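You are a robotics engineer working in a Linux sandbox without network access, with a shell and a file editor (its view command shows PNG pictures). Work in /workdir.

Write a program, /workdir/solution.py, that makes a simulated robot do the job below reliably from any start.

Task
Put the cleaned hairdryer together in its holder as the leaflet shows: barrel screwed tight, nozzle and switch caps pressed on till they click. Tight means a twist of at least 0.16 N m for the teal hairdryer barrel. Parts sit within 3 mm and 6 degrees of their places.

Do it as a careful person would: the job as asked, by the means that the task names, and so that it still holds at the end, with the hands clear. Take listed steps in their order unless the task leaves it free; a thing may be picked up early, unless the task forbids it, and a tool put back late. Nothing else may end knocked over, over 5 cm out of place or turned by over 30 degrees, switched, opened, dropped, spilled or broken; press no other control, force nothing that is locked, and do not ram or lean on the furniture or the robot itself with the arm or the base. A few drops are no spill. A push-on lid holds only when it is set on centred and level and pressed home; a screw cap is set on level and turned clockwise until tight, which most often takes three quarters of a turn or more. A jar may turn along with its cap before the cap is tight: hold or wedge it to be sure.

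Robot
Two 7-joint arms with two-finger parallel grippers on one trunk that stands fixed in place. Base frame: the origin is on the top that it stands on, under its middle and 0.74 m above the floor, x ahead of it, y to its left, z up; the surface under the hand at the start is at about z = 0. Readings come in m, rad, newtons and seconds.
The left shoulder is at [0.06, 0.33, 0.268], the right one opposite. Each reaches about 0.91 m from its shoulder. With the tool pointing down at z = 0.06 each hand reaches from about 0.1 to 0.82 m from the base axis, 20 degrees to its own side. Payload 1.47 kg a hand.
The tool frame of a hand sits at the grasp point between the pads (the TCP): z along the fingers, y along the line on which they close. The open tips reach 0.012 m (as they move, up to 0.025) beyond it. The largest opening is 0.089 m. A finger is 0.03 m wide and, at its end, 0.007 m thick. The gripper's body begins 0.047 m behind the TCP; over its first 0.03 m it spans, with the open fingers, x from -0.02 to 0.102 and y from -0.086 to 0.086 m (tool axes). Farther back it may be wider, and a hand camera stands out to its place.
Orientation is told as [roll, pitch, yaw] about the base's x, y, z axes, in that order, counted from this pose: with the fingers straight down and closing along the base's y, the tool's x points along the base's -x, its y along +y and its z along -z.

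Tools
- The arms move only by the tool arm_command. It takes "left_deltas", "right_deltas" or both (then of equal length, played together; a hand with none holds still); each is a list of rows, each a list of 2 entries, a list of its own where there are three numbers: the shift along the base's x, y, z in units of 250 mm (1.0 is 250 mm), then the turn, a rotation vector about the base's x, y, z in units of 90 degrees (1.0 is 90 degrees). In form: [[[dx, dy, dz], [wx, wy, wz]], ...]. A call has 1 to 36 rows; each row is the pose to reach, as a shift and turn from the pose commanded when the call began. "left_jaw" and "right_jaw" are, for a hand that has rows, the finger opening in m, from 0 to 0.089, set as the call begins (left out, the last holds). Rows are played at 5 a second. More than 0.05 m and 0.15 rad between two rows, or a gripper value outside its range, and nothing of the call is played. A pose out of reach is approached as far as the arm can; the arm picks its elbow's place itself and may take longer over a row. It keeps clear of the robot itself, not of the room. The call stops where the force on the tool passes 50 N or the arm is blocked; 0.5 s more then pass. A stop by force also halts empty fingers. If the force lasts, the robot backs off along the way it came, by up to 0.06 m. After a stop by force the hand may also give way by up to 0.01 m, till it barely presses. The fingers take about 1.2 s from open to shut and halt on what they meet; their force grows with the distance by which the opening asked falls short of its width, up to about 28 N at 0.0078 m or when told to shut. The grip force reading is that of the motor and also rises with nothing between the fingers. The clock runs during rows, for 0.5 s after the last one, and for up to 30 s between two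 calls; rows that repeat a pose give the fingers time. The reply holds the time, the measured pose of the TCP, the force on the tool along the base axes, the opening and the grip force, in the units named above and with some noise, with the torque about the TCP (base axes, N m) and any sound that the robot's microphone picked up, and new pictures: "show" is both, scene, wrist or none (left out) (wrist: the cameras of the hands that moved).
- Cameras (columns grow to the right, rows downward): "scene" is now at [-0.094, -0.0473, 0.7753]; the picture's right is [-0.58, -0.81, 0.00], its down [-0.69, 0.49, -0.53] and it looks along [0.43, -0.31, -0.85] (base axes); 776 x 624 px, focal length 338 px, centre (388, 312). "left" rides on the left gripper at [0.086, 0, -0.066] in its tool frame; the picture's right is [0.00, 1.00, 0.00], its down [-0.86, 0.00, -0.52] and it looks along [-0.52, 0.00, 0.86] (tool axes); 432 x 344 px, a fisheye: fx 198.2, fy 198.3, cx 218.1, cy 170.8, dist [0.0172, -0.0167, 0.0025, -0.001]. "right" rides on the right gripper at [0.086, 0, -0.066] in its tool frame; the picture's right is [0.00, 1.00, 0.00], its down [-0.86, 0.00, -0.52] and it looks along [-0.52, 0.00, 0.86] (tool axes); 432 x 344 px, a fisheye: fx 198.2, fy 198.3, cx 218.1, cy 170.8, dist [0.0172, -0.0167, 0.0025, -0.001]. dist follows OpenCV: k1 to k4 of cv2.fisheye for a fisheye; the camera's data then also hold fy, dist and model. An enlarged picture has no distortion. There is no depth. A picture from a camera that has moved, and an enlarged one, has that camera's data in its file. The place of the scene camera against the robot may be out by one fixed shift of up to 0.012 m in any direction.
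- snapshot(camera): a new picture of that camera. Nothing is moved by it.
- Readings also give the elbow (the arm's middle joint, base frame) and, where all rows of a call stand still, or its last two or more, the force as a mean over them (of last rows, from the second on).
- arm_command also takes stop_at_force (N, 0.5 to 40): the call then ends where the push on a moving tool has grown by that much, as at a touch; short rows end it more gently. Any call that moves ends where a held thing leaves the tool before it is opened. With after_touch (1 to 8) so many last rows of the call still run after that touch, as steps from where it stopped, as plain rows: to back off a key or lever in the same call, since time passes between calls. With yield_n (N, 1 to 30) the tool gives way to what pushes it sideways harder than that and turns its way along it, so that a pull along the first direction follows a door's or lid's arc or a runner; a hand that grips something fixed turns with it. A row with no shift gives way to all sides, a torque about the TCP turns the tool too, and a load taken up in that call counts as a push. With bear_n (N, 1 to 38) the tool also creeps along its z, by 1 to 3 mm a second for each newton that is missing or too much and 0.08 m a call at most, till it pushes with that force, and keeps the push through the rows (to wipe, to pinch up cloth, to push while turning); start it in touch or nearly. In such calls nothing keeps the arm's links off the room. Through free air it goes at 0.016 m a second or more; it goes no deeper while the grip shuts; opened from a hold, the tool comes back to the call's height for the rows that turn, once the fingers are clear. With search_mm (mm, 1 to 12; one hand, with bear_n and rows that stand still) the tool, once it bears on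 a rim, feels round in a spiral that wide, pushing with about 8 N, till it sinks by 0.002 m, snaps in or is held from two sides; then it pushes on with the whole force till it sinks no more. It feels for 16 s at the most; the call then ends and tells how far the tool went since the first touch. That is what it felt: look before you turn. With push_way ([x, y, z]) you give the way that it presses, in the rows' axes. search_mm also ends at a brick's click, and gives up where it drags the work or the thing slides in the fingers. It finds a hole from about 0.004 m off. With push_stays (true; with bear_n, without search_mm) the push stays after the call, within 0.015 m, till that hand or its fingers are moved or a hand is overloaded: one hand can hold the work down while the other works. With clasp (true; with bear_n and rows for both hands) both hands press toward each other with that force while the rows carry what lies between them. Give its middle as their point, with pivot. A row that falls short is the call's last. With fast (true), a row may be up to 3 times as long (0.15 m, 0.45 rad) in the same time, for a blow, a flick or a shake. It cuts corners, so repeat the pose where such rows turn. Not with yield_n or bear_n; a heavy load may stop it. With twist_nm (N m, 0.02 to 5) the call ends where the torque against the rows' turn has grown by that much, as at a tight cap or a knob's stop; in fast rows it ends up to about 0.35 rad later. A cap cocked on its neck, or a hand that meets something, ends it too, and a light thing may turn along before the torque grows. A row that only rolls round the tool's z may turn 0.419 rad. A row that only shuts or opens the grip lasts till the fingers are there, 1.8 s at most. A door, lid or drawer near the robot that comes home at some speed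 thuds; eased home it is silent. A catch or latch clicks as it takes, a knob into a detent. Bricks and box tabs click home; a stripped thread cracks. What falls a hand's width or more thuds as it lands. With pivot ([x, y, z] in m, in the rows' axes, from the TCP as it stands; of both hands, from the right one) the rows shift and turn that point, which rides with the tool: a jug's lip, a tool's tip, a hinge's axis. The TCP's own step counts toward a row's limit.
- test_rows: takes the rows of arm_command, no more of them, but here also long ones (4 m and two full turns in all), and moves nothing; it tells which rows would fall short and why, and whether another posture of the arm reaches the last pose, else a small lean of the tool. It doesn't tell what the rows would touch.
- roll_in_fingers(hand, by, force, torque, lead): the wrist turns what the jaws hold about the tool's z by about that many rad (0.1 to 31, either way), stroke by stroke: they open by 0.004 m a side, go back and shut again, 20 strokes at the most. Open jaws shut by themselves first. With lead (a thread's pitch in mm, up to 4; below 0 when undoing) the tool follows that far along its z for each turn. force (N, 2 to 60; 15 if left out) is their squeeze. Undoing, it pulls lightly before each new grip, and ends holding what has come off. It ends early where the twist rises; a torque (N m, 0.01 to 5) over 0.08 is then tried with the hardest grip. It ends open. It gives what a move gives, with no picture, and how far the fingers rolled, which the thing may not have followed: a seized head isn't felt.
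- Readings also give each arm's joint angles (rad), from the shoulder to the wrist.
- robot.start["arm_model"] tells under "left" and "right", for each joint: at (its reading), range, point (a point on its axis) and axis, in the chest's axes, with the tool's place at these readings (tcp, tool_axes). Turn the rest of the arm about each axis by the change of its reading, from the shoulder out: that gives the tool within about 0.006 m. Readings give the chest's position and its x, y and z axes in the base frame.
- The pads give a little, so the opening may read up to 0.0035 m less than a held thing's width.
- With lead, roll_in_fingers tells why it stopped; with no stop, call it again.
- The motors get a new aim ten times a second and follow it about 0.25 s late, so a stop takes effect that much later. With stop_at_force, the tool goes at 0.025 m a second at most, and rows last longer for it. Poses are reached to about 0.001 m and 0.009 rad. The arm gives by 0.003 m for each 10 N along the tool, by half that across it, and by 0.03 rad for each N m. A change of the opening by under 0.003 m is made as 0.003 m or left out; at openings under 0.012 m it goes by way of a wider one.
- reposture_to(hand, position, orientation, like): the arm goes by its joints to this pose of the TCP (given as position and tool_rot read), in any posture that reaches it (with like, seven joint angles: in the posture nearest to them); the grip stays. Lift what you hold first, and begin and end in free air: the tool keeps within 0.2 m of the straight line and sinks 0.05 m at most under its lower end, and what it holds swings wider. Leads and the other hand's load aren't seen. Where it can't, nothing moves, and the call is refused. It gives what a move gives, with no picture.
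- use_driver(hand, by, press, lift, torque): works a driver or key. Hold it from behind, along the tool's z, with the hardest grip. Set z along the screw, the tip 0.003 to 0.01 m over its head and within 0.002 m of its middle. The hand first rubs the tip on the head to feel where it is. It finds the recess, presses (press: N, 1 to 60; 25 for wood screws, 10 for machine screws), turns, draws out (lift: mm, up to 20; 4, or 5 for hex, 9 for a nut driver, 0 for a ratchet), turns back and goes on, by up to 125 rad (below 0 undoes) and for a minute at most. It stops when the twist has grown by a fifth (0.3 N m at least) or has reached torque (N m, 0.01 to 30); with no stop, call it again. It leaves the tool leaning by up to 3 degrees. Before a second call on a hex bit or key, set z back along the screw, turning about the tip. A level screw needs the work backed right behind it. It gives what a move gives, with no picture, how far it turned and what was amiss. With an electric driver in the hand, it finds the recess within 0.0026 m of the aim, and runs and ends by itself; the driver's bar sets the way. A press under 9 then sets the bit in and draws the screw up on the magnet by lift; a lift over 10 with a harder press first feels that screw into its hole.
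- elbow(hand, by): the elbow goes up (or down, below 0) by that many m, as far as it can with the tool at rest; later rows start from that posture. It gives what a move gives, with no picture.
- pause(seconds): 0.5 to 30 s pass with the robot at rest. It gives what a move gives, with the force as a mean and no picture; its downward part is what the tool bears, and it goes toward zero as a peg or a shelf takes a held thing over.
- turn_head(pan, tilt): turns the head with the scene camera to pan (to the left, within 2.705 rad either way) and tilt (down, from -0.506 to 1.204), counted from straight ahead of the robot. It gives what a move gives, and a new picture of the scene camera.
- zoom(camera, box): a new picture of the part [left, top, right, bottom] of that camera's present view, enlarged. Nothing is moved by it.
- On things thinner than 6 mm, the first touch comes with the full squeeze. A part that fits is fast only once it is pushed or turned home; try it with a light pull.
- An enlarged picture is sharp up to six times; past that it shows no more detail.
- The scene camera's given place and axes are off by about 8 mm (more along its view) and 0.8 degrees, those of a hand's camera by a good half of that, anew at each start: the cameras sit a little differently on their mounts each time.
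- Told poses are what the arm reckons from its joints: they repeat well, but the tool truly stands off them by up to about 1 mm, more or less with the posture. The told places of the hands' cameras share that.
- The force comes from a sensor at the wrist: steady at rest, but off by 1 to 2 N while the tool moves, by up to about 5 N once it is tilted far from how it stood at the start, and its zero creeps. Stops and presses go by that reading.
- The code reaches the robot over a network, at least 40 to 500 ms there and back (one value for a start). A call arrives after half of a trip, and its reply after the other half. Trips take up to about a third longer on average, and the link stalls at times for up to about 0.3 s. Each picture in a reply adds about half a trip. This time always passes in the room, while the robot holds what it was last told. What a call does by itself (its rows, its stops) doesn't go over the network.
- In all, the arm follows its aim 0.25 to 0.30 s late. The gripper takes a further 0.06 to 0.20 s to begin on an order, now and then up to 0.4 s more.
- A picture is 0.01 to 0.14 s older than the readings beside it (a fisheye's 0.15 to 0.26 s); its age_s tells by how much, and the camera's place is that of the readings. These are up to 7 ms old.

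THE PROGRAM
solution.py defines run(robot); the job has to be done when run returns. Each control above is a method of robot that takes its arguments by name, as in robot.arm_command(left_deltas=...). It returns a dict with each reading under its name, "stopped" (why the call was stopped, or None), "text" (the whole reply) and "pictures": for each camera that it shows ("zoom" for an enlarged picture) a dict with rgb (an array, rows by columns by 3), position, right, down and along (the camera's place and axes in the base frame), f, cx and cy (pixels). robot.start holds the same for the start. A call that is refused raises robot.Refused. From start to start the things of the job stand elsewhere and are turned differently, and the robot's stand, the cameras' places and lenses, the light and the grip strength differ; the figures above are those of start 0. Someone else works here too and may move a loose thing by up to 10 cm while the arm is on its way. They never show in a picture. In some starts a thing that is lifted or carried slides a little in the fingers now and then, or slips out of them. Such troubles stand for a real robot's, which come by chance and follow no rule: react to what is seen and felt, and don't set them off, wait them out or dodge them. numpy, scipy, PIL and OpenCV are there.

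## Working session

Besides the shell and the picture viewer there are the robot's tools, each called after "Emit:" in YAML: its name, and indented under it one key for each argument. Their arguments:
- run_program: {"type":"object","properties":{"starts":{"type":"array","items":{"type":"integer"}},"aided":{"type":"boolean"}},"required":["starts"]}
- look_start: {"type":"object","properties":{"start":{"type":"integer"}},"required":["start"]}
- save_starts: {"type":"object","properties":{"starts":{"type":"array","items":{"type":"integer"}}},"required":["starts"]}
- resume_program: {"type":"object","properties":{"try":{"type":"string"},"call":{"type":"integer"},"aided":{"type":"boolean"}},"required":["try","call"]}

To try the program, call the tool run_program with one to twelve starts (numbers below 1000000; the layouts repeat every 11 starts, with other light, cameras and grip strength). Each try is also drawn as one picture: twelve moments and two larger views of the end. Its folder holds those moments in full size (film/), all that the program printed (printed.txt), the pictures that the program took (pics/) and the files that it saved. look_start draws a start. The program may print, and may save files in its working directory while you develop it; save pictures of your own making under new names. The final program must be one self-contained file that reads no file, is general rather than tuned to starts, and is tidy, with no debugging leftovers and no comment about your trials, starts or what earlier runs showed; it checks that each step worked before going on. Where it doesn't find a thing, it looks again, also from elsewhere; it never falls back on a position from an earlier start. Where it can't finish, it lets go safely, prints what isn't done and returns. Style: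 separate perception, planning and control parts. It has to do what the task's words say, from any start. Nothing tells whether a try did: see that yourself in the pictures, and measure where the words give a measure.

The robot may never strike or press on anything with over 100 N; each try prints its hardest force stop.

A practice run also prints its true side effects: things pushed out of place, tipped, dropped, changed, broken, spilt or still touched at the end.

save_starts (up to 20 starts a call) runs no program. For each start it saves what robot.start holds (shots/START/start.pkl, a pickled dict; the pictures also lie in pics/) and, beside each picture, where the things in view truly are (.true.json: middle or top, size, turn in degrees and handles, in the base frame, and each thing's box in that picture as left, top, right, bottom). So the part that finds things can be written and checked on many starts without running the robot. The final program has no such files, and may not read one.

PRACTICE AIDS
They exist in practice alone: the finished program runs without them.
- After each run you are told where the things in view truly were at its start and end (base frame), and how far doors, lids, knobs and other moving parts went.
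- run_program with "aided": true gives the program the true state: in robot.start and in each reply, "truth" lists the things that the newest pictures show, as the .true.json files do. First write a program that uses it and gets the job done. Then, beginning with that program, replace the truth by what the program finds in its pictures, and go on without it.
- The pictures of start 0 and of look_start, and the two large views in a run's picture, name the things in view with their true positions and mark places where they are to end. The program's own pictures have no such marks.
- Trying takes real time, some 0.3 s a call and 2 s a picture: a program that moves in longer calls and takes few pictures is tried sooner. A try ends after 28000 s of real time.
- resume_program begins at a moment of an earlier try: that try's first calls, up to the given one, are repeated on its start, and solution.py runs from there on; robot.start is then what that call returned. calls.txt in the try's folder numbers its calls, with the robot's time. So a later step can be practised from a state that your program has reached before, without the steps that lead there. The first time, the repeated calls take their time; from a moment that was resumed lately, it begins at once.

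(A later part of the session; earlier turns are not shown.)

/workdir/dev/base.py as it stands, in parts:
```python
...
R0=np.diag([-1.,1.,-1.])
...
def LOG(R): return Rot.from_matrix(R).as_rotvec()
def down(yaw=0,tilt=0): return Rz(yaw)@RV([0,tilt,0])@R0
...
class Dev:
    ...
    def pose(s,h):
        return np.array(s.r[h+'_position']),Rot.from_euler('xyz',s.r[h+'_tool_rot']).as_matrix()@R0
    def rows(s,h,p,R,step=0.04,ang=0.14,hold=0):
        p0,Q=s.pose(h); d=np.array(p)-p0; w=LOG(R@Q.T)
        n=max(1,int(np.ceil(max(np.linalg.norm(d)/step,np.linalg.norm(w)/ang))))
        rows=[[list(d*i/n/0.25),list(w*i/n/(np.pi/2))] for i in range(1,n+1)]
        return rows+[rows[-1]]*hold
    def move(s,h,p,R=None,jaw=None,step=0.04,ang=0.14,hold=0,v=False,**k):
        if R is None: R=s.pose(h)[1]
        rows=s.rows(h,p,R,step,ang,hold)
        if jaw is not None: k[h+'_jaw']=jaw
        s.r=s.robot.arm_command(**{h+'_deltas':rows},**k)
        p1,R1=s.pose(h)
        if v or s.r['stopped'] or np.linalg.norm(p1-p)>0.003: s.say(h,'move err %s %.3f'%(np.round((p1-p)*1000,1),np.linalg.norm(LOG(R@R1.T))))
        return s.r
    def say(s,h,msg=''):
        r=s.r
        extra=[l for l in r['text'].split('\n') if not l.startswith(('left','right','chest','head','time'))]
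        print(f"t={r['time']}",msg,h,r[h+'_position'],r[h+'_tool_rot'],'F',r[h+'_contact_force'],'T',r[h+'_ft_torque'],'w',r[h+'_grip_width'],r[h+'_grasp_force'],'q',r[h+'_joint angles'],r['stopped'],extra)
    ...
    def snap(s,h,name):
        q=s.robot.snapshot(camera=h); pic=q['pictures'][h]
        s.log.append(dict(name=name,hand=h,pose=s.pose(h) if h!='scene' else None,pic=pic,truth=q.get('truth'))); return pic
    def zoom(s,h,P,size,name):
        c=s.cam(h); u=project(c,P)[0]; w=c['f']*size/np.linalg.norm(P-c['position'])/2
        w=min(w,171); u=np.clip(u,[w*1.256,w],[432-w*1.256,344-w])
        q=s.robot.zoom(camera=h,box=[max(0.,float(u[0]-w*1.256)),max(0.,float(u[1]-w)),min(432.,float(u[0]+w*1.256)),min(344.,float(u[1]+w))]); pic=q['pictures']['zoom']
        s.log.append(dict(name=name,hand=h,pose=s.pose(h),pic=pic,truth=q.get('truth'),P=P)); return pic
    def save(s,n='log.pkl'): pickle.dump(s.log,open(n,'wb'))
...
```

Emit:
run_program:
  starts: [1]

```text
start 1: the program ran to its end; ended at 37 s after 49 calls; force stops 0; side effects: none; picture: runs/005_start1/film.png
truly, at the start (base frame, m): teal hairdryer housing middle [0.184, -0.118, 0.027], turned 84.0 degrees; white lint filter middle [0.183, 0.034, 0.011], turned 46.0 degrees; hairdryer fan motor middle [0.09, 0.05, 0.033], turned -105.0 degrees; copper heater coil middle [0.428, 0.091, 0.034], turned -71.0 degrees; beige mica sleeve middle [0.442, -0.237, 0.046], turned -10.0 degrees; steel front grille middle [0.442, -0.04, 0.008], turned 113.0 degrees; teal hairdryer barrel middle [0.36, -0.339, 0.028], turned 168.0 degrees; black hairdryer nozzle middle [0.242, -0.401, 0.031], turned -59.0 degrees; red switch cap middle [0.274, 0.1, 0.007], turned -94.0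 degrees; blue switch cap middle [0.321, 0.15, 0.007], turned 134.0 degrees; empty tissue box middle [0.71, -0.1, 0.441], turned 94.0 degrees; leaflet middle [0.586, -0.097, 0.133], turned -90.0 degrees; desk bell middle [0.7, 0.25, 0.428], turned 90.0 degrees; snake plant middle [0.7, -0.47, 0.575], turned 90.0 degrees; pink gift box lid flap middle [0.315, 0.223, 0.002], turned to 0.0 degrees (shut 90.0, open 0.0)
truly, at the end (base frame, m): teal hairdryer housing middle [0.184, -0.118, 0.027], turned 84.0 degrees; white lint filter middle [0.183, 0.034, 0.011], turned 46.0 degrees; hairdryer fan motor middle [0.09, 0.05, 0.033], turned -105.0 degrees; copper heater coil middle [0.428, 0.091, 0.034], turned -71.0 degrees; beige mica sleeve middle [0.442, -0.237, 0.046], turned -10.0 degrees; steel front grille middle [0.442, -0.04, 0.008], turned 113.0 degrees; teal hairdryer barrel middle [0.36, -0.339, 0.028], turned 168.0 degrees; black hairdryer nozzle middle [0.242, -0.401, 0.031], turned -59.0 degrees; red switch cap middle [0.274, 0.1, 0.007], turned -94.0 degrees; blue switch cap middle [0.321, 0.15, 0.007], turned 134.0 degrees; leaflet middle [0.586, -0.097, 0.133], turned -90.0 degrees; pink gift box lid flap middle [0.315, 0.223, 0.002], turned to 0.0 degrees (shut 90.0, open 0.0); pink gift box lid middle [0.315, 0.324, 0.002], turned to 0.0 degrees (shut 90.0, open 0.0); pink gift box back wall middle [0.315, 0.43, 0.002], turned to -0.0 degrees (shut 90.0, open 0.0); pink gift box right lid wing middle [0.209, 0.321, 0.002], turned to 0.0 degrees (shut 90.0, open 0.0); pink gift box left lid wing middle [0.421, 0.321, 0.002], turned to 0.0 degrees (shut 90.0, open 0.0)
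truly, parts that move: pink gift box lid flap turns from 90 (shut) to 0 (open) degrees: 0 at the start, 0 to 0 on the way, 0 at the end; pink gift box lid turns from 90 (shut) to 0 (open) degrees: 0 at the start, 0 to 0 on the way, 0 at the end; pink gift box back wall turns from 90 (shut) to 0 (open) degrees: -0 at the start, -0 to -0 on the way, -0 at the end; pink gift box right lid wing turns from 90 (shut) to 0 (open) degrees: 0 at the start, 0 to 0 on the way, 0 at the end; pink gift box left lid wing turns from 90 (shut) to 0 (open) degrees: 0 at the start, 0 to 0 on the way, 0 at the end; pink gift box right back ear turns from 90 (shut) to 0 (open) degrees: 0 at the start, 0 to 0 on the way, 0 at the end
 0.1397] [-0.002, 0.002, -0.228] F [0.0, 0.4, -0.3] T [-0.06, -0.01, -0.01] w 0.0888 0.0 q [-0.843, -1.499, 1.173, 2.585, 1.19, 1.717, 3.042] None []
t=15.0 move err [140.7 -36.5   5.7] 0.472 right [0.314, -0.1455, 0.1397] [-0.002, 0.002, -0.228] F [0.4, 0.2, 0.0] T [-0.03, 0.05, -0.01] w 0.0888 0.1 q [-0.843, -1.499, 1.173, 2.585, 1.19, 1.717, 3.042] None []
t=16.0 move err [-121.3  177.5  -22.7] 0.211 right [0.3247, -0.1615, 0.1413] [-0.002, 0.003, -0.211] F [-0.2, 0.2, 0.2] T [-0.04, -0.04, -0.01] w 0.0888 0.0 q [-0.881, -1.443, 1.173, 2.588, 1.162, 1.669, 2.981] None []
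t=30.1 move err [-36.5 -76.2 -18.2] 0.004 right [0.4535, 0.0148, 0.1458] [-0.002, 0.002, 0.003] F [-0.2, 0.3, 0.2] T [-0.05, -0.03, 0.0] w 0.0888 0.0 q [-1.417, -1.709, 1.15, 1.836, 1.597, 2.012, 3.063] None []
t=31.1 move err [ 38.5 -75.1  12. ] 0.003 right [0.4525, 0.0159, 0.146] [0.0, 0.003, 0.001] F [0.2, 0.0, 0.4] T [-0.01, 0.02, 0.0] w 0.0888 0.1 q [-1.414, -1.707, 1.152, 1.836, 1.597, 2.012, 3.067] None []
t=32.0 move err [ 90.7 -83.3 -18.4] 0.011 right [0.4507, 0.0167, 0.1456] [0.002, 0.004, 0.01] F [-0.3, 0.1, 0.6] T [-0.01, -0.06, -0.01] w 0.0888 0.1 q [-1.389, -1.66, 1.189, 1.84, 1.559, 1.967, 3.058] None []
t=32.9 move err [178.8 -79.5  10.6] 0.019 right [0.4388, 0.0205, 0.1446] [0.0, 0.002, 0.019] F [0.0, 0.4, 0.7] T [-0.06, 0.0, -0.01] w 0.0888 0.0 q [-1.4, -1.773, 1.105, 1.868, 1.644, 2.073, 3.063] None []
t=33.9 move err [156.4 -12.6 -18.8] 0.028 right [0.4254, 0.0214, 0.1452] [0.0, 0.003, 0.028] F [0.2, 0.2, 0.3] T [-0.02, 0.02, -0.01] w 0.0888 0.0 q [-1.34, -1.742, 1.133, 1.902, 1.599, 2.042, 3.056] None []
t=34.8 move err [253.  -12.4  11. ] 0.028 right [0.422, 0.0216, 0.145] [0.0, 0.003, 0.028] F [-0.2, 0.4, 1.2] T [-0.07, -0.04, 0.01] w 0.0888 0.0 q [-1.321, -1.719, 1.152, 1.911, 1.578, 2.018, 3.058] None []
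t=35.8 move err [246.1 -28.5 -19.1] 0.028 right [0.4221, 0.0215, 0.1449] [0.0, 0.003, 0.028] F [-0.2, 0.6, 0.5] T [-0.08, -0.04, 0.0] w 0.0888 0.1 q [-1.321, -1.721, 1.152, 1.911, 1.578, 2.018, 3.058] None []
t=36.7 move err [256.1 -28.5  11. ] 0.028 right [0.4221, 0.0215, 0.145] [0.0, 0.003, 0.028] F [-0.1, 0.6, 0.9] T [-0.09, -0.01, 0.0] w 0.0888 0.1 q [-1.321, -1.721, 1.152, 1.911, 1.578, 2.018, 3.058] None []
(432, 432, 3) {'position': array([0.3359, 0.019 , 0.2113]), 'right': array([-2.820e-02,  9.996e-01,  8.000e-04]), 'down': array([0.8578, 0.0237, 0.5134]), 'along': array([ 0.5132,  0.0151, -0.8582]), 'f': 714.3, 'cx': 33.9, 'cy': 884.4, 'age_s': 0.162}
```

```bash
cd /workdir/dev; cat > view.py <<'E'
import pickle,sys,numpy as np,cv2
from PIL import Image, ImageDraw
def sheet(ims,names,out,cols=4,scale=1):
    w=max(i.shape[1] for i in ims);h=max(i.shape[0] for i in ims)
    w=int(w*scale);h=int(h*scale)
    W=Image.new('RGB',(w*min(cols,len(ims)),h*((len(ims)+cols-1)//cols)))
    d=ImageDraw.Draw(W)
    for i,(im,n) in enumerate(zip(ims,names)):
        I=Image.fromarray(im)
        if scale!=1: I=I.resize((int(im.shape[1]*scale),int(im.shape[0]*scale)),Image.LANCZOS)
        W.paste(I,((i%cols)*w,(i//cols)*h)); d.text(((i%cols)*w+3,(i//cols)*h+3),str(n),fill=(255,255,0))
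    W.save(out)
if __name__=='__main__':
    L=pickle.load(open(sys.argv[1],'rb'))
    idx=eval(sys.argv[2]) if len(sys.argv)>2 else range(len(L))
    sheet([L[i]['pic']['rgb'] for i in idx],[f"{i} {L[i]['name']} f={L[i]['pic']['f']:.0f}" for i in idx],'/workdir/pics/v.png',cols=int(sys.argv[3]) if len(sys.argv)>3 else 4,scale=float(sys.argv[4]) if len(sys.argv)>4 else 1)
E
python3 view.py ../runs/005_start1/log.pkl "[0,1,2,8,9,10,11,12,13,14,15,16]"
```

```text
(no output)
```

View /workdir/pics/v.png

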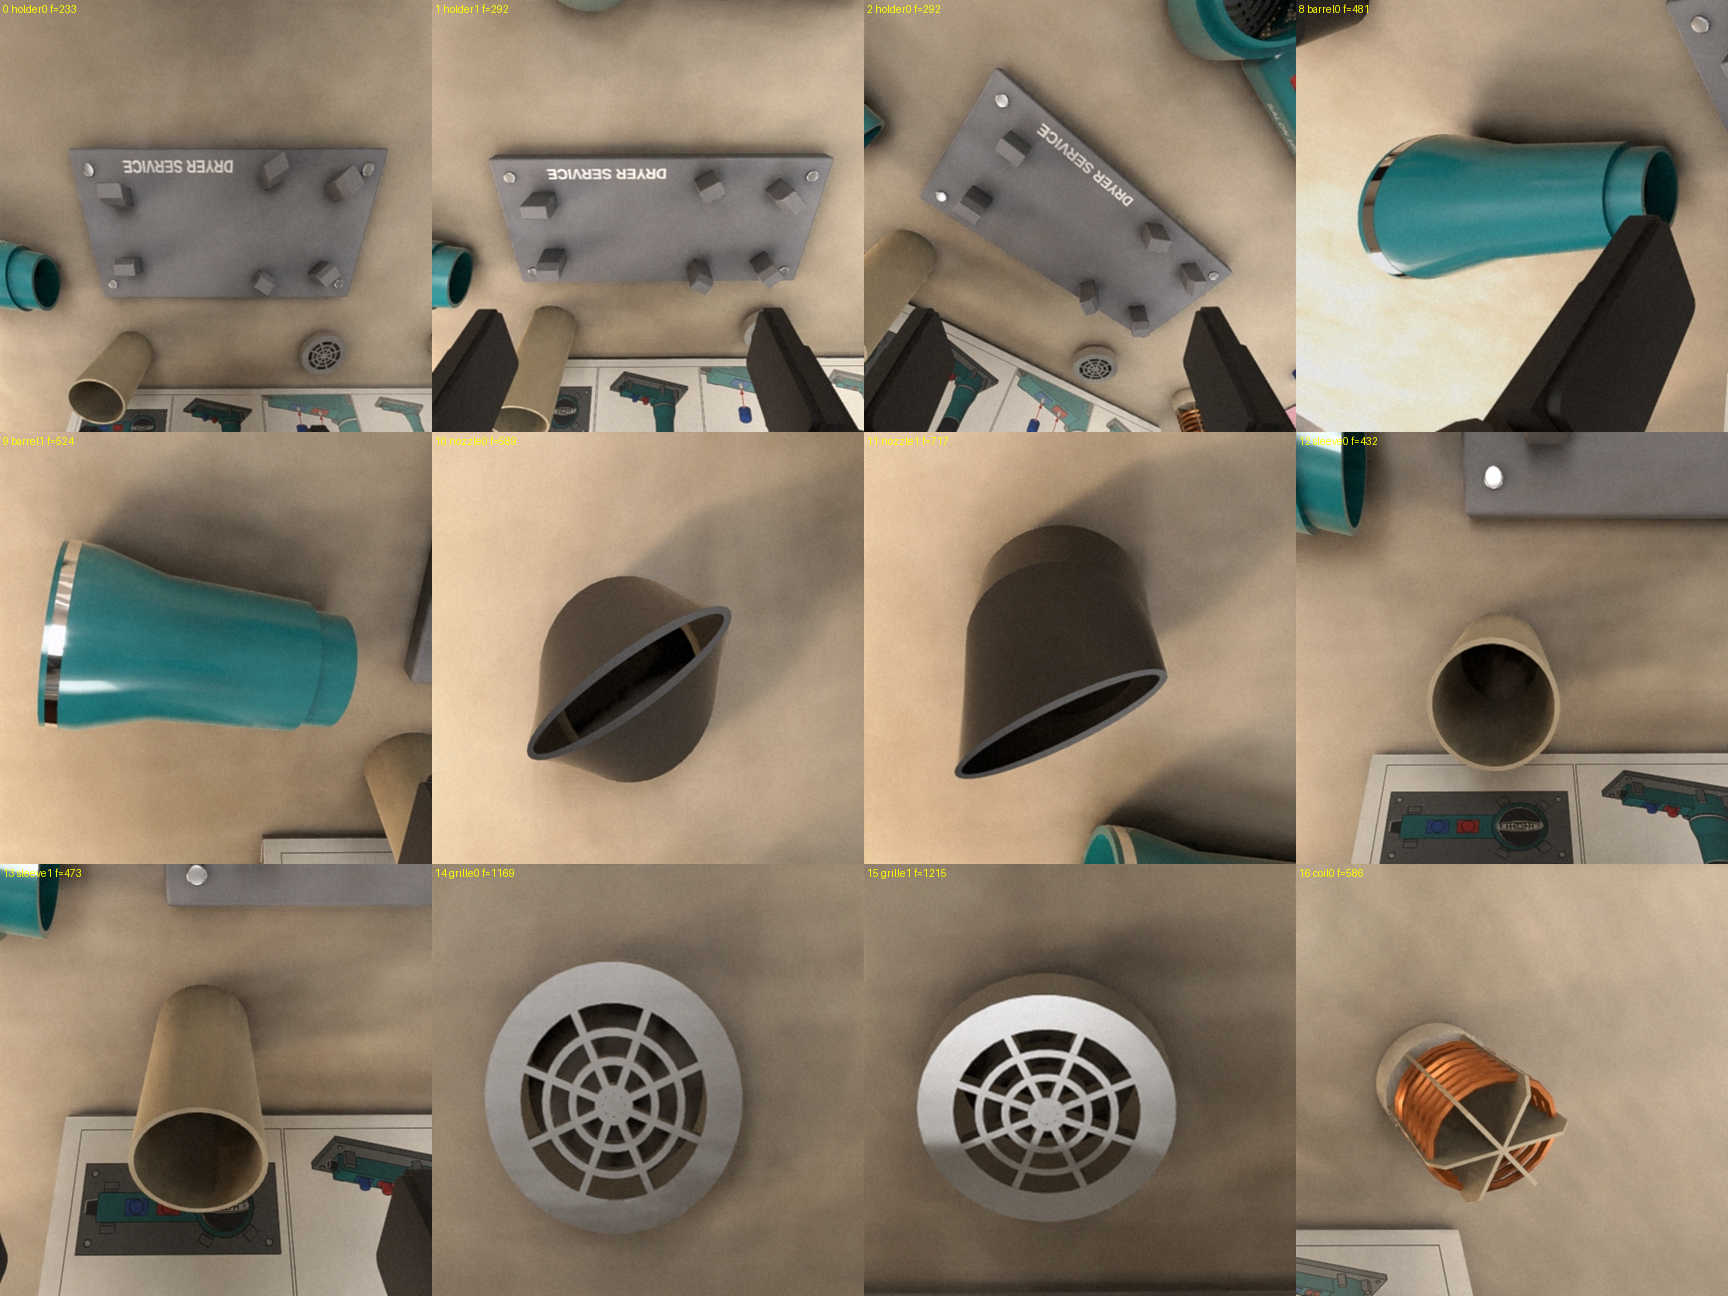

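```bash
cd /workdir/dev; cat > kin.py <<'E'
class Kin:
    def __init__(s,start,h):
        m=start['arm_model'][h]; s.at=np.array(m['at']); s.range=np.array(m['range'])
        c=np.array(start['chest position']); A=np.array(start['chest axes']).T
        s.point=np.array(m['point'])@A.T+c; s.axis=np.array(m['axis'])@A.T; s.axis/=np.linalg.norm(s.axis,axis=1)[:,None]
        s.tcp=A@np.array(m['tcp'])+c; s.R=Rot.from_matrix(A@np.array(m['tool_axes']).T).as_matrix()
    def fk(s,q):
        R=np.eye(3); t=np.zeros(3); P=[]; A=[]
        Q=Rot.from_rotvec(s.axis*(q-s.at)[:,None]).as_matrix()
        for i in range(7):
            P.append(R@s.point[i]+t); A.append(R@s.axis[i])
            t=t+R@(s.point[i]-Q[i]@s.point[i]); R=R@Q[i]
        return R@s.tcp+t,R@s.R,np.array(P),np.array(A)
    def ik(s,p,R,q,fix=None,n=100):
        q=np.array(q,float)
        for _ in range(n):
            p1,R1,P,A=s.fk(q)
            e=np.r_[p-p1,0.3*LOG(R@R1.T)]
            if np.linalg.norm(e)<1e-5: return q
            J=np.r_[np.cross(A,p1-P).T,0.3*A.T]
            if fix is not None: J[:,fix]=0
            d=J.T@np.linalg.solve(J@J.T+1e-4*np.eye(6),e)
            q=np.clip(q+d*min(1,0.3/np.abs(d).max()),s.range[:,0],s.range[:,1])
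        return None
E
cat base.py kin.py > lib.py; python3 - <<'E'
from lib import *
np.set_printoptions(precision=4,suppress=True,linewidth=150)
for st in (0,1):
  d=pickle.load(open(f'../shots/{st}/start.pkl','rb'))
  for h in ('left','right'):
    K=Kin(d,h)
    p,R,P,A=K.fk(np.zeros(7)); print(h,p,R.round(3).tolist()); 
    if st==0: print(np.c_[P,A])
K=Kin(d,'right')
print(K.fk(np.array([-0.843, -1.499, 1.173, 2.585, 1.19, 1.717, 3.042]))[0],[0.314, -0.1455, 0.1397])
for r in (0.5,0.3,0.25,0.21):
    print(r,K.ik(np.array([0.06+r,-0.33,0.01]),down(np.pi),[0,0,0,2.2,0,1.1,0],fix=2))
E
```

```text
left [-0.0411  0.3299  1.1505] [[-1.0, 0.0, -0.0], [-0.0, -1.0, -0.0], [-0.0, -0.0, 1.0]]
[[ 0.06    0.33    0.2682  0.      0.     -1.    ]
 [ 0.06    0.33    0.2682  0.      1.      0.    ]
 [ 0.0599  0.33    0.5613  0.      0.     -1.    ]
 [ 0.1125  0.33    0.5612 -0.0001  1.      0.    ]
 [ 0.0349  0.33    0.9038  0.0001  0.0001 -1.    ]
 [ 0.0349  0.33    0.9038 -0.0002  1.      0.    ]
 [-0.0411  0.33    1.0007  0.      0.0001 -1.    ]]
right [-0.0411 -0.33    1.1505] [[-1.0, 0.0, 0.0], [-0.0, -1.0, -0.0], [0.0, -0.0, 1.0]]
[[ 0.06   -0.33    0.2682  0.      0.      1.    ]
 [ 0.06   -0.33    0.2682 -0.      1.      0.    ]
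 [ 0.06   -0.33    0.5612  0.0001 -0.      1.    ]
 [ 0.1125 -0.33    0.5613  0.      1.      0.    ]
 [ 0.035  -0.33    0.9038  0.0001  0.      1.    ]
 [ 0.035  -0.33    0.9038  0.0001  1.      0.    ]
 [-0.041  -0.33    1.0007  0.0001 -0.      1.    ]]
left [-0.0409  0.3298  1.1503] [[-1.0, 0.0, 0.0], [-0.0, -1.0, -0.0], [0.0, -0.0, 1.0]]
right [-0.0411 -0.33    1.1502] [[-1.0, 0.0, -0.0], [-0.0, -1.0, 0.0], [-0.0, 0.0, 1.0]]
[ 0.3141 -0.1454  0.1396] [0.314, -0.1455, 0.1397]
0.5 [ 0.      0.4613  0.      2.1249  0.      0.5555 -0.    ]
0.3 [-0.     -0.0109  0.      2.8548 -0.0001  0.2979  0.0001]
0.25 [-0.0001 -0.1553  0.      3.0228 -0.0002  0.2742  0.0001]
0.21 [-0.0001 -0.3042  0.      3.158  -0.0002  0.2879  0.0001]
```

```bash
cd /workdir/dev; cat >> base.py <<'E'
    def repo(s,h,p,R,like=None):
        k={} if like is None else dict(like=[float(v) for v in like])
        try:
            s.r=s.robot.reposture_to(hand=h,position=[float(v) for v in p],orientation=[float(v) for v in Rot.from_matrix(R@R0.T).as_euler('xyz')],**k); return True
        except s.robot.Refused as e:
            s.why=str(e); return False
    def test(s,h,p,R=None):
        if R is None: R=s.pose(h)[1]
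        return s.robot.test_rows(**{h+'_deltas':s.rows(h,p,R,step=1,ang=7)})
E
cat > e2.py <<'E'
def run(robot):
    D=Dev(robot); h='right'
    D.move('left',[0.3,0.35,0.3])
    out=open('probe.txt','w')
    for r in (0.10,0.12,0.15,0.18):
      for yaw in range(0,360,45):
        az=-1.33
        p=np.array([0.06+r*np.cos(az),-0.33+r*np.sin(az),0.012])
        R=down(az+np.pi+np.radians(yaw))
        q=D.test(h,p,R)
        print(r,yaw,q['text'].replace('\n',' | '),file=out)
    print({k:v for k,v in q.items()})
E
cat base.py kin.py e2.py > ../solution.py
```

```text
(no output)
```

Emit:
run_program:
  starts: [0]

```text
start 0: the program ran to its end; ended at 6 s after 33 calls; force stops 0; side effects: none; picture: runs/006_start0/film.png
truly, at the start (base frame, m): teal hairdryer housing middle [0.176, -0.325, 0.027], turned -98.0 degrees; white lint filter middle [0.18, -0.168, 0.011], turned 49.0 degrees; hairdryer fan motor middle [0.345, -0.118, 0.033], turned -163.0 degrees; copper heater coil middle [0.453, -0.355, 0.034], turned -171.0 degrees; beige mica sleeve middle [0.411, -0.547, 0.046], turned -21.0 degrees; steel front grille middle [0.427, -0.431, 0.008], turned 95.0 degrees; teal hairdryer barrel middle [0.274, -0.56, 0.028], turned -47.0 degrees; black hairdryer nozzle middle [0.142, -0.588, 0.031], turned 167.0 degrees; red switch cap middle [0.255, -0.193, 0.007], turned 127.0 degrees; blue switch cap middle [0.084, -0.427, 0.007], turned 148.0 degrees; pink gift box left lid wing middle [0.421, 0.121, 0.002], turned to 0.0 degrees (shut 90.0, open 0.0); pink gift box lid flap middle [0.315, 0.023, 0.002], turned to 0.0 degrees (shut 90.0, open 0.0); desk bell middle [0.7, 0.05, 0.428], turned 90.0 degrees; desk bell button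 middle [0.7, 0.05, 0.463], slid to -0.0 (shut 0.0, open 0.006); pink gift box lid middle [0.315, 0.124, 0.002], turned to 0.0 degrees (shut 90.0, open 0.0); pink gift box left back ear middle [0.431, 0.231, 0.002], turned to 0.0 degrees (shut 90.0, open 0.0)
truly, at the end (base frame, m): teal hairdryer housing middle [0.176, -0.325, 0.027], turned -98.0 degrees; white lint filter middle [0.18, -0.168, 0.011], turned 49.0 degrees; hairdryer fan motor middle [0.345, -0.118, 0.033], turned -163.0 degrees; copper heater coil middle [0.453, -0.355, 0.034], turned -171.0 degrees; beige mica sleeve middle [0.411, -0.547, 0.046], turned -21.0 degrees; steel front grille middle [0.427, -0.431, 0.008], turned 95.0 degrees; teal hairdryer barrel middle [0.274, -0.56, 0.028], turned -47.0 degrees; black hairdryer nozzle middle [0.142, -0.588, 0.031], turned 167.0 degrees; red switch cap middle [0.255, -0.193, 0.007], turned 127.0 degrees; blue switch cap middle [0.084, -0.427, 0.007], turned 148.0 degrees; pink gift box middle [0.315, 0.342, 0.002], turned -180.0 degrees; pink gift box right side middle [0.199, 0.342, 0.002], turned to 0.0 degrees (shut 90.0, open 0.0); pink gift box front wall middle [0.315, 0.453, 0.002], turned to -0.0 degrees (shut 90.0, open 0.0); pink gift box back wall middle [0.315, 0.23, 0.002], turned to -0.0 degrees (shut 90.0, open 0.0); pink gift box left side middle [0.431, 0.342, 0.002], turned to 0.0 degrees (shut 90.0, open 0.0); pink gift box wall top middle [0.315, 0.481, 0.002], turned to -0.0 degrees (shut 90.0, open 0.0)
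truly, parts that move: pink gift box left lid wing turns from 90 (shut) to 0 (open) degrees: 0 at the start, 0 to 0 on the way, 0 at the end; pink gift box lid flap turns from 90 (shut) to 0 (open) degrees: 0 at the start, 0 to 0 on the way, 0 at the end; desk bell button slides from 0 (shut) to 6 (open) mm: -0 at the start, -0 to -0 on the way, -0 at the end; pink gift box lid turns from 90 (shut) to 0 (open) degrees: 0 at the start, 0 to 0 on the way, 0 at the end; pink gift box left back ear turns from 90 (shut) to 0 (open) degrees: 0 at the start, 0 to 0 on the way, 0 at the end; pink gift box right side turns from 90 (shut) to 0 (open) degrees: 0 at the start, 0 to 0 on the way, 0 at the end; pink gift box front wall turns from 90 (shut) to 0 (open) degrees: -0 at the start, -0 to -0 on the way, -0 at the end; pink gift box back wall turns from 90 (shut) to 0 (open) degrees: -0 at the start, -0 to -0 on the way, -0 at the end
{'stopped': None, 'text': 'every row is in reach', 'every row is in reach': '', 'pictures': {}}
```

```bash
cd /workdir; cut -c1-420 $(ls -d runs/* | tail -1)/probe.txt
```

```text
0.1 0 right hand would fall short: row 1 (row 1: joint 2, 4 at its end (1 is at the shoulder); short by 0.082 m and 0.367 rad; no clear posture reaches the last pose from here; it does with the tool turned by [0.262, 0.07, 0.0] rad about the base axes)
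0.1 45 right hand would fall short: row 1 (row 1: joint 2, 4 at its end (1 is at the shoulder); short by 0.083 m and 0.559 rad; no clear posture reaches the last pose from here)
0.1 90 right hand would fall short: row 1 (row 1: the arm would meet the robot's body; short by 0.14 m and 1.047 rad; no clear posture reaches the last pose from here)
0.1 135 right hand would fall short: row 1 (row 1: the arm would meet the robot's body; short by 0.118 m and 0.628 rad; no clear posture reaches the last pose from here)
0.1 180 right hand would fall short: row 1 (row 1: the arm would meet the robot's body; short by 0.117 m and 0.401 rad; no clear posture reaches the last pose from here)
0.1 225 right hand would fall short: row 1 (row 1: joint 2, 4 at its end (1 is at the shoulder); short by 0.083 m and 0.122 rad; no clear posture reaches the last pose from here)
0.1 270 right hand would fall short: row 1 (row 1: joint 2, 4 at its end (1 is at the shoulder); short by 0.083 m and 0.052 rad; no clear posture reaches the last pose from here)
0.1 315 right hand would fall short: row 1 (row 1: joint 2, 4 at its end (1 is at the shoulder); short by 0.083 m and 0.209 rad; no clear posture reaches the last pose from here; it does with the tool turned by [0.454, -0.279, 0.0] rad about the base axes)
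0.12 0 right hand would fall short: row 1 (row 1: joint 4 at its end (1 is at the shoulder); short by 0.066 m and 0.314 rad; no clear posture reaches the last pose from here; it does with the tool turned by [0.262, 0.07, 0.0] rad about the base axes)
0.12 45 right hand would fall short: row 1 (row 1: joint 2, 4 at its end (1 is at the shoulder); short by 0.064 m and 0.436 rad; no clear posture reaches the last pose from here; it does with the tool turned by [0.227, -0.14, 0.0] rad about the base axes)
0.12 90 right hand would fall short: row 1 (row 1: the arm would meet the robot's body; short by 0.131 m and 1.012 rad; no clear posture reaches the last pose from here)
0.12 135 right hand would fall short: row 1 (row 1: the arm would meet the robot's body; short by 0.1 m and 0.559 rad; no clear posture reaches the last pose from here; it does with the tool turned by [0.14, 0.227, 0.0] rad about the base axes)
0.12 180 right hand would fall short: row 1 (row 1: the arm would meet the robot's body; short by 0.1 m and 0.349 rad; no clear posture reaches the last pose from here; it does with the tool turned by [0.506, 0.122, 0.0] rad about the base axes)
0.12 225 right hand would fall short: row 1 (row 1: joint 4 at its end (1 is at the shoulder); short by 0.067 m and 0.105 rad; no clear posture reaches the last pose from here; it does with the tool turned by [0.14, 0.227, 0.0] rad about the base axes)
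0.12 270 right hand would fall short: row 1 (row 1: joint 4 at its end (1 is at the shoulder); short by 0.067 m and 0.052 rad; no clear posture reaches the last pose from here)
0.12 315 right hand would fall short: row 1 (row 1: joint 4 at its end (1 is at the shoulder); short by 0.067 m and 0.175 rad; another posture of the arm reaches the last pose)
0.15 0 right hand would fall short: row 1 (row 1: joint 4 at its end (1 is at the shoulder); short by 0.035 m and 0.175 rad; another posture of the arm reaches the last pose)
0.15 45 right hand would fall short: row 1 (row 1: joint 4 at its end (1 is at the shoulder); short by 0.034 m and 0.244 rad; another posture of the arm reaches the last pose)
0.15 90 right hand would fall short: row 1 (row 1: the arm would meet the robot's body; short by 0.116 m and 0.96 rad; no clear posture reaches the last pose from here; it does with the tool turned by [0.262, 0.07, 0.0] rad about the base axes)
0.15 135 right hand would fall short: row 1 (row 1: the arm would meet the robot's body; short by 0.078 m and 0.471 rad; another posture of the arm reaches the last pose)
0.15 180 right hand would fall short: row 1 (row 1: the arm would meet the robot's body; short by 0.072 m and 0.262 rad; no clear posture reaches the last pose from here; it does with the tool turned by [0.279, 0.454, 0.0] rad about the base axes)
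0.15 225 right hand would fall short: row 1 (row 1: joint 4, 7 at its end (1 is at the shoulder); short by 0.034 m and 0.052 rad; another posture of the arm reaches the last pose)
0.15 270 right hand would fall short: row 1 (row 1: joint 4 at its end (1 is at the shoulder); short by 0.034 m and 0.017 rad; no clear posture reaches the last pose from here; it does with the tool turned by [0.14, 0.227, 0.0] rad about the base axes)
0.15 315 right hand would fall short: row 1 (row 1: joint 4 at its end (1 is at the shoulder); short by 0.034 m and 0.105 rad; another posture of the arm reaches the last pose)
0.18 0 every row is in reach
0.18 45 every row is in reach
0.18 90 right hand would fall short: row 1 (row 1: the arm would meet the robot's body; short by 0.098 m and 0.855 rad; another posture of the arm reaches the last pose)
0.18 135 right hand would fall short: row 1 (row 1: the arm would meet the robot's body; short by 0.065 m and 0.401 rad; another posture of the arm reaches the last pose)
0.18 180 right hand would fall short: row 1 (row 1: the arm would meet the robot's body; short by 0.04 m and 0.157 rad; another posture of the arm reaches the last pose)
0.18 225 right hand would fall short: row 1 (row 1: the arm would meet the robot's body; short by 0.009 m and 0.017 rad; another posture of the arm reaches the last pose)
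0.18 270 every row is in reach
0.18 315 every row is in reach
```

```bash
cd /workdir/dev; cat >> kin.py <<'E'
def natural(K,p,R,h='right'):
    b=K.point[0]; w=p-R[:,2]*0.247
    az=np.arctan2(w[1]-b[1],w[0]-b[0]); sg=K.axis[0][2]
    best=None
    rel=(np.arctan2(R[1,0],R[0,0])-az+np.pi)%(2*np.pi)-np.pi
    for q3 in (0,0.3,-0.3,0.7,-0.7,1.1,-1.1):
        for q7 in (rel,-rel):
            q=K.ik(p,R,[az*sg,0,q3,2.3,0,0.9,np.clip(q7,-3,3)],fix=2)
            if q is not None and np.all(np.minimum(q-K.range[:,0],K.range[:,1]-q)>0.06): return q
    return None
def go(D,h,p,R):
    K=Kin(D.robot.start0 if hasattr(D.robot,'start0') else D.robot.start,h); q=natural(K,np.array(p),R,h)
    if q is None: print('no ik',np.round(p,3)); return False
    t=D.r['time']
    if not D.repo(h,p,R,q): print('refused',np.round(p,3),np.round(q,2),D.why); return False
    e=np.abs(np.array(D.r[h+'_joint angles'])-q).max()
    if e>0.1 or np.linalg.norm(D.pose(h)[0]-p)>0.003: D.say(h,'posture differs %s'%np.round(q,2))
    return True
E
cat > e3.py <<'E'
def run(robot):
    D=Dev(robot)
    try:
        go(D,'left',[0.2,0.6,0.3],down(np.pi+1.1)); D.say('left')
        h='right'
        go(D,h,[0.33,-0.3,0.3],down(np.pi)); D.say(h)
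        things=dict(holder=([0.335,-0.155,0.01],0.19),housing=([0.184,-0.118,0.027],0.17),nozzle=([0.242,-0.401,0.031],0.08),barrel=([0.36,-0.339,0.028],0.12),
          sleeve=([0.442,-0.237,0.046],0.10),grille=([0.442,-0.04,0.008],0.05),coil=([0.428,0.091,0.034],0.075),cap=([0.274,0.1,0.007],0.04),filter=([0.183,0.034,0.011],0.06),motor=([0.09,0.05,0.033],0.08))
        for n,(P,size) in things.items():
            P=np.array(P); az=np.arctan2(P[1]+0.33,P[0]-0.06)
            views=[(-2.2,0.1,0.2),(-1.1,0.1,0.2),(0,0.1,0.2),(0,0.0,0.22),(1.1,0.1,0.2),(2.2,0.1,0.2),(2.6,0.17,0.19),(0,0.17,0.19)]
            for j,(rel,d,z) in enumerate(views):
                R=down(az+np.pi+rel)
                c=P*[1,1,0]+R[:,0]*d+[0,0,z]
                p=c-R@np.array([0.086,0,-0.066])
                if p[0]>0.48 or c[0]>0.50 or np.hypot(*c[:2])<0.13 or np.hypot(*p[:2])<0.14: continue
                if go(D,h,p,R):
                    D.zoom(h,P,size,f'{n}{j}')
                    if n in('holder','housing') or j==2: D.snap(h,f'{n}{j}w')
        print(D.r['text'])
    finally: D.save()
E
cat base.py kin.py e3.py > ../solution.py
```

```text
(no output)
```

Emit:
run_program:
  starts: [1]

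```text
start 1: the program crashed; ended at 0 s after 0 calls; force stops 0; side effects: none; picture: runs/007_start1/film.png
truly, at the start (base frame, m): teal hairdryer housing middle [0.184, -0.118, 0.027], turned 84.0 degrees; white lint filter middle [0.183, 0.034, 0.011], turned 46.0 degrees; hairdryer fan motor middle [0.09, 0.05, 0.033], turned -105.0 degrees; copper heater coil middle [0.428, 0.091, 0.034], turned -71.0 degrees; beige mica sleeve middle [0.442, -0.237, 0.046], turned -10.0 degrees; steel front grille middle [0.442, -0.04, 0.008], turned 113.0 degrees; teal hairdryer barrel middle [0.36, -0.339, 0.028], turned 168.0 degrees; black hairdryer nozzle middle [0.242, -0.401, 0.031], turned -59.0 degrees; red switch cap middle [0.274, 0.1, 0.007], turned -94.0 degrees; blue switch cap middle [0.321, 0.15, 0.007], turned 134.0 degrees; empty tissue box middle [0.71, -0.1, 0.441], turned 94.0 degrees; leaflet middle [0.586, -0.097, 0.133], turned -90.0 degrees; desk bell middle [0.7, 0.25, 0.428], turned 90.0 degrees; snake plant middle [0.7, -0.47, 0.575], turned 90.0 degrees; pink gift box lid flap middle [0.315, 0.223, 0.002], turned to 0.0 degrees (shut 90.0, open 0.0)
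truly, at the end (base frame, m): teal hairdryer housing middle [0.184, -0.118, 0.027], turned 84.0 degrees; white lint filter middle [0.183, 0.034, 0.011], turned 46.0 degrees; hairdryer fan motor middle [0.09, 0.05, 0.033], turned -105.0 degrees; copper heater coil middle [0.428, 0.091, 0.034], turned -71.0 degrees; beige mica sleeve middle [0.442, -0.237, 0.046], turned -10.0 degrees; steel front grille middle [0.442, -0.04, 0.008], turned 113.0 degrees; teal hairdryer barrel middle [0.36, -0.339, 0.028], turned 168.0 degrees; black hairdryer nozzle middle [0.242, -0.401, 0.031], turned -59.0 degrees; red switch cap middle [0.274, 0.1, 0.007], turned -94.0 degrees; blue switch cap middle [0.321, 0.15, 0.007], turned 134.0 degrees; empty tissue box middle [0.71, -0.1, 0.441], turned 94.0 degrees; leaflet middle [0.586, -0.097, 0.133], turned -90.0 degrees; desk bell middle [0.7, 0.25, 0.428], turned 90.0 degrees; snake plant middle [0.7, -0.47, 0.575], turned 90.0 degrees; pink gift box lid flap middle [0.315, 0.223, 0.002], turned to 0.0 degrees (shut 90.0, open 0.0)
truly, parts that move: pink gift box lid flap turns from 90 (shut) to 0 (open) degrees: 0 at the start, 0 to 0 on the way, 0 at the end
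Traceback (most recent call last):
  File "solution.py", line 108, in run
    go(D,'left',[0.2,0.6,0.3],down(np.pi+1.1)); D.say('left')
    ~~^^^^^^^^^^^^^^^^^^^^^^^^^^^^^^^^^^^^^^^^
  File "solution.py", line 98, in go
    K=Kin(D.robot.start0 if hasattr(D.robot,'start0') else D.robot.start,h); q=natural(K,np.array(p),R,h)
  File "solution.py", line 65, in __init__
    m=start['arm_model'][h]; s.at=np.array(m['at']); s.range=np.array(m['range'])
      ~~~~~^^^^^^^^^^^^^
TypeError: 'function' object is not subscriptable
```

```bash
cd /workdir/dev; sed -i "s/D.robot.start0 if hasattr(D.robot,'start0') else D.robot.start/D.robot.start/" kin.py; cat base.py kin.py e3.py > ../solution.py
```

```text
(no output)
```

Emit:
run_program:
  starts: [1]
  aided: true

```text
start 1: the program ran to its end; ended at 160 s after 141 calls; force stops 0; side effects: none; picture: runs/008_start1/film.png
truly, at the start (base frame, m): teal hairdryer housing middle [0.184, -0.118, 0.027], turned 84.0 degrees; white lint filter middle [0.183, 0.034, 0.011], turned 46.0 degrees; hairdryer fan motor middle [0.09, 0.05, 0.033], turned -105.0 degrees; copper heater coil middle [0.428, 0.091, 0.034], turned -71.0 degrees; beige mica sleeve middle [0.442, -0.237, 0.046], turned -10.0 degrees; steel front grille middle [0.442, -0.04, 0.008], turned 113.0 degrees; teal hairdryer barrel middle [0.36, -0.339, 0.028], turned 168.0 degrees; black hairdryer nozzle middle [0.242, -0.401, 0.031], turned -59.0 degrees; red switch cap middle [0.274, 0.1, 0.007], turned -94.0 degrees; blue switch cap middle [0.321, 0.15, 0.007], turned 134.0 degrees; empty tissue box middle [0.71, -0.1, 0.441], turned 94.0 degrees; leaflet middle [0.586, -0.097, 0.133], turned -90.0 degrees; desk bell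 middle [0.7, 0.25, 0.428], turned 90.0 degrees; snake plant middle [0.7, -0.47, 0.575], turned 90.0 degrees; pink gift box lid flap middle [0.315, 0.223, 0.002], turned to 0.0 degrees (shut 90.0, open 0.0)
truly, at the end (base frame, m): teal hairdryer housing middle [0.184, -0.118, 0.027], turned 84.0 degrees; white lint filter middle [0.183, 0.034, 0.011], turned 46.0 degrees; hairdryer fan motor middle [0.09, 0.05, 0.033], turned -105.0 degrees; copper heater coil middle [0.428, 0.091, 0.034], turned -71.0 degrees; beige mica sleeve middle [0.442, -0.237, 0.046], turned -10.0 degrees; steel front grille middle [0.442, -0.04, 0.008], turned 113.0 degrees; teal hairdryer barrel middle [0.36, -0.339, 0.028], turned 168.0 degrees; black hairdryer nozzle middle [0.242, -0.401, 0.031], turned -59.0 degrees; red switch cap middle [0.274, 0.1, 0.007], turned -94.0 degrees; blue switch cap middle [0.321, 0.15, 0.007], turned 134.0 degrees; pink gift box right lid wing middle [0.209, 0.321, 0.002], turned to 0.0 degrees (shut 90.0, open 0.0); pink gift box lid flap middle [0.315, 0.223, 0.002], turned to 0.0 degrees (shut 90.0, open 0.0); pink gift box right side middle [0.199, 0.542, 0.002], turned to 0.0 degrees (shut 90.0, open 0.0); pink gift box lid middle [0.315, 0.324, 0.002], turned to 0.0 degrees (shut 90.0, open 0.0); pink gift box front wall middle [0.315, 0.653, 0.002], turned to -0.0 degrees (shut 90.0, open 0.0); pink gift box middle [0.315, 0.542, 0.002], turned -180.0 degrees
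truly, parts that move: pink gift box lid flap turns from 90 (shut) to 0 (open) degrees: 0 at the start, 0 to 0 on the way, 0 at the end; pink gift box right side turns from 90 (shut) to 0 (open) degrees: 0 at the start, 0 to 0 on the way, 0 at the end; pink gift box front wall turns from 90 (shut) to 0 (open) degrees: -0 at the start, -0 to -0 on the way, -0 at the end; pink gift box wall top turns from 90 (shut) to 0 (open) degrees: -0 at the start, -0 to -0 on the way, -0 at the end; pink gift box inner wall turns from 90 (shut) to 0 (open) degrees: -0 at the start, -0 to -0 on the way, -0 at the end; pink gift box right back ear turns from 90 (shut) to 0 (open) degrees: 0 at the start, 0 to 0 on the way, 0 at the end; pink gift box right front ear turns from 90 (shut) to 0 (open) degrees: -0 at the start, -0 to -0 on the way, -0 at the end; pink gift box left lid wing turns from 90 (shut) to 0 (open) degrees: 0 at the start, 0 to 0 on the way, 0 at the end
t=3.6  left [0.1994, 0.6, 0.3] [0.003, 0.0, -2.04] F [-0.2, -0.2, 0.3] T [0.04, -0.02, 0.0] w 0.0888 0.1 q [-1.059, -0.604, -0.028, 2.374, -0.012, 1.37, 0.023] None []
t=7.3  right [0.3303, -0.3002, 0.3002] [0.0, 0.002, 3.14] F [-0.3, 0.1, 0.1] T [-0.01, -0.05, -0.01] w 0.0888 0.1 q [0.103, -0.724, 0.003, 2.447, 0.002, 1.415, 0.108] None []
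refused [ 0.11  -0.158  0.124] [ 0.68 -1.32  0.7   3.07  0.69  1.37 -2.92] it found no way there; nothing moved
no ik [ 0.162 -0.37   0.154]
no ik [ 0.191 -0.334  0.124]
t=107.0 posture differs [ 0.76 -0.04  0.    2.41 -0.    0.77 -2.49] right [0.3581, -0.0489, 0.1242] [0.004, -0.003, 0.105] F [-0.5, 0.2, -0.3] T [-0.02, -0.08, -0.01] w 0.0888 0.1 q [0.651, -0.047, 0.105, 2.419, 0.007, 0.763, -2.496] None []
t=141.3 posture differs [ 1.21 -0.04  0.    2.41 -0.    0.77 -2.49] right [0.2033, 0.0548, 0.1244] [0.002, -0.005, 0.569] F [-0.6, 0.1, 0.1] T [0.0, -0.09, 0.0] w 0.0888 0.0 q [1.084, -0.044, 0.131, 2.416, 0.005, 0.764, -2.499] None []
time: 159.7
left_position: [0.2001, 0.6002, 0.3002]
left_tool_rot: [0.002, 0.0, -2.042]
left_contact_force: [0.2, -0.2, 0.1]
left_ft_torque: [0.03, 0.02, -0.01]
left_grip_width: 0.0888
left_grasp_force: 0.0
left_joint angles: [-1.058, -0.602, -0.028, 2.374, -0.014, 1.372, 0.021]
left_elbow: [-0.0021, 0.224, 0.5391]
right_position: [0.0963, 0.1336, 0.1238]
right_tool_rot: [0.002, -0.002, -1.651]
right_contact_force: [-1.3, 0.4, 0.4]
right_ft_torque: [-0.05, -0.17, 0.01]
right_grip_width: 0.0888
right_grasp_force: 0.0
right_joint angles: [1.457, 0.126, 0.037, 2.211, -0.01, 0.806, 0.012]
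right_elbow: [0.0681, -0.242, 0.552]
chest position: [-0.0, -0.0001, 0.2679]
chest axes: [[1.0, 0.0, 0.0], [0.0, 1.0, 0.0], [0.0, 0.0, 1.0]]
head pan, tilt: [-0.232, 1.124]
```

```bash
cd /workdir; head -c 3000 $(ls -d runs/* | tail -1)/printed.txt
```

```text
t=3.6  left [0.1994, 0.6, 0.3] [0.003, 0.0, -2.04] F [-0.2, -0.2, 0.3] T [0.04, -0.02, 0.0] w 0.0888 0.1 q [-1.059, -0.604, -0.028, 2.374, -0.012, 1.37, 0.023] None []
t=7.3  right [0.3303, -0.3002, 0.3002] [0.0, 0.002, 3.14] F [-0.3, 0.1, 0.1] T [-0.01, -0.05, -0.01] w 0.0888 0.1 q [0.103, -0.724, 0.003, 2.447, 0.002, 1.415, 0.108] None []
refused [ 0.11  -0.158  0.124] [ 0.68 -1.32  0.7   3.07  0.69  1.37 -2.92] it found no way there; nothing moved
no ik [ 0.162 -0.37   0.154]
no ik [ 0.191 -0.334  0.124]
t=107.0 posture differs [ 0.76 -0.04  0.    2.41 -0.    0.77 -2.49] right [0.3581, -0.0489, 0.1242] [0.004, -0.003, 0.105] F [-0.5, 0.2, -0.3] T [-0.02, -0.08, -0.01] w 0.0888 0.1 q [0.651, -0.047, 0.105, 2.419, 0.007, 0.763, -2.496] None []
t=141.3 posture differs [ 1.21 -0.04  0.    2.41 -0.    0.77 -2.49] right [0.2033, 0.0548, 0.1244] [0.002, -0.005, 0.569] F [-0.6, 0.1, 0.1] T [0.0, -0.09, 0.0] w 0.0888 0.0 q [1.084, -0.044, 0.131, 2.416, 0.005, 0.764, -2.499] None []
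time: 159.7
left_position: [0.2001, 0.6002, 0.3002]
left_tool_rot: [0.002, 0.0, -2.042]
left_contact_force: [0.2, -0.2, 0.1]
left_ft_torque: [0.03, 0.02, -0.01]
left_grip_width: 0.0888
left_grasp_force: 0.0
left_joint angles: [-1.058, -0.602, -0.028, 2.374, -0.014, 1.372, 0.021]
left_elbow: [-0.0021, 0.224, 0.5391]
right_position: [0.0963, 0.1336, 0.1238]
right_tool_rot: [0.002, -0.002, -1.651]
right_contact_force: [-1.3, 0.4, 0.4]
right_ft_torque: [-0.05, -0.17, 0.01]
right_grip_width: 0.0888
right_grasp_force: 0.0
right_joint angles: [1.457, 0.126, 0.037, 2.211, -0.01, 0.806, 0.012]
right_elbow: [0.0681, -0.242, 0.552]
chest position: [-0.0, -0.0001, 0.2679]
chest axes: [[1.0, 0.0, 0.0], [0.0, 1.0, 0.0], [0.0, 0.0, 1.0]]
head pan, tilt: [-0.232, 1.124]
```

```bash
cd /workdir/dev; python3 - <<'E'
import pickle
L=pickle.load(open('../runs/008_start1/log.pkl','rb'))
print([(i,l['name']) for i,l in enumerate(L)])
from view import sheet
names=['holder2','holder1','housing1','housing2','housing3','housing4','motor2','motor3','motor7','filter3','filter7','cap2','coil3','coil0','nozzle7','barrel7']
I=[next(l for l in L if l['name']==n) for n in names if any(l['name']==n for l in L)]
sheet([l['pic']['rgb'] for l in I],[l['name'] for l in I],'../pics/v.png')
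E
```

```text
[(0, 'holder0'), (1, 'holder0w'), (2, 'holder1'), (3, 'holder1w'), (4, 'holder2'), (5, 'holder2w'), (6, 'holder3'), (7, 'holder3w'), (8, 'holder4'), (9, 'holder4w'), (10, 'holder5'), (11, 'holder5w'), (12, 'holder6'), (13, 'holder6w'), (14, 'holder7'), (15, 'holder7w'), (16, 'housing0'), (17, 'housing0w'), (18, 'housing1'), (19, 'housing1w'), (20, 'housing2'), (21, 'housing2w'), (22, 'housing3'), (23, 'housing3w'), (24, 'housing4'), (25, 'housing4w'), (26, 'housing5'), (27, 'housing5w'), (28, 'housing7'), (29, 'housing7w'), (30, 'nozzle0'), (31, 'nozzle1'), (32, 'nozzle2'), (33, 'nozzle2w'), (34, 'nozzle4'), (35, 'nozzle5'), (36, 'nozzle7'), (37, 'barrel0'), (38, 'barrel1'), (39, 'barrel2'), (40, 'barrel2w'), (41, 'barrel3'), (42, 'barrel4'), (43, 'barrel5'), (44, 'barrel6'), (45, 'sleeve0'), (46, 'sleeve3'), (47, 'sleeve4'), (48, 'sleeve5'), (49, 'sleeve6'), (50, 'grille0'), (51, 'grille3'), (52, 'grille4'), (53, 'grille5'), (54, 'grille6'), (55, 'coil0'), (56, 'coil2'), (57, 'coil2w'), (58, 'coil3'), (59, 'coil4'), (60, 'coil5'), (61, 'coil6'), (62, 'cap0'), (63, 'cap1'), (64, 'cap2'), (65, 'cap2w'), (66, 'cap3'), (67, 'cap4'), (68, 'cap5'), (69, 'cap6'), (70, 'cap7'), (71, 'filter0'), (72, 'filter1'), (73, 'filter2'), (74, 'filter2w'), (75, 'filter3'), (76, 'filter4'), (77, 'filter7'), (78, 'motor7')]
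```

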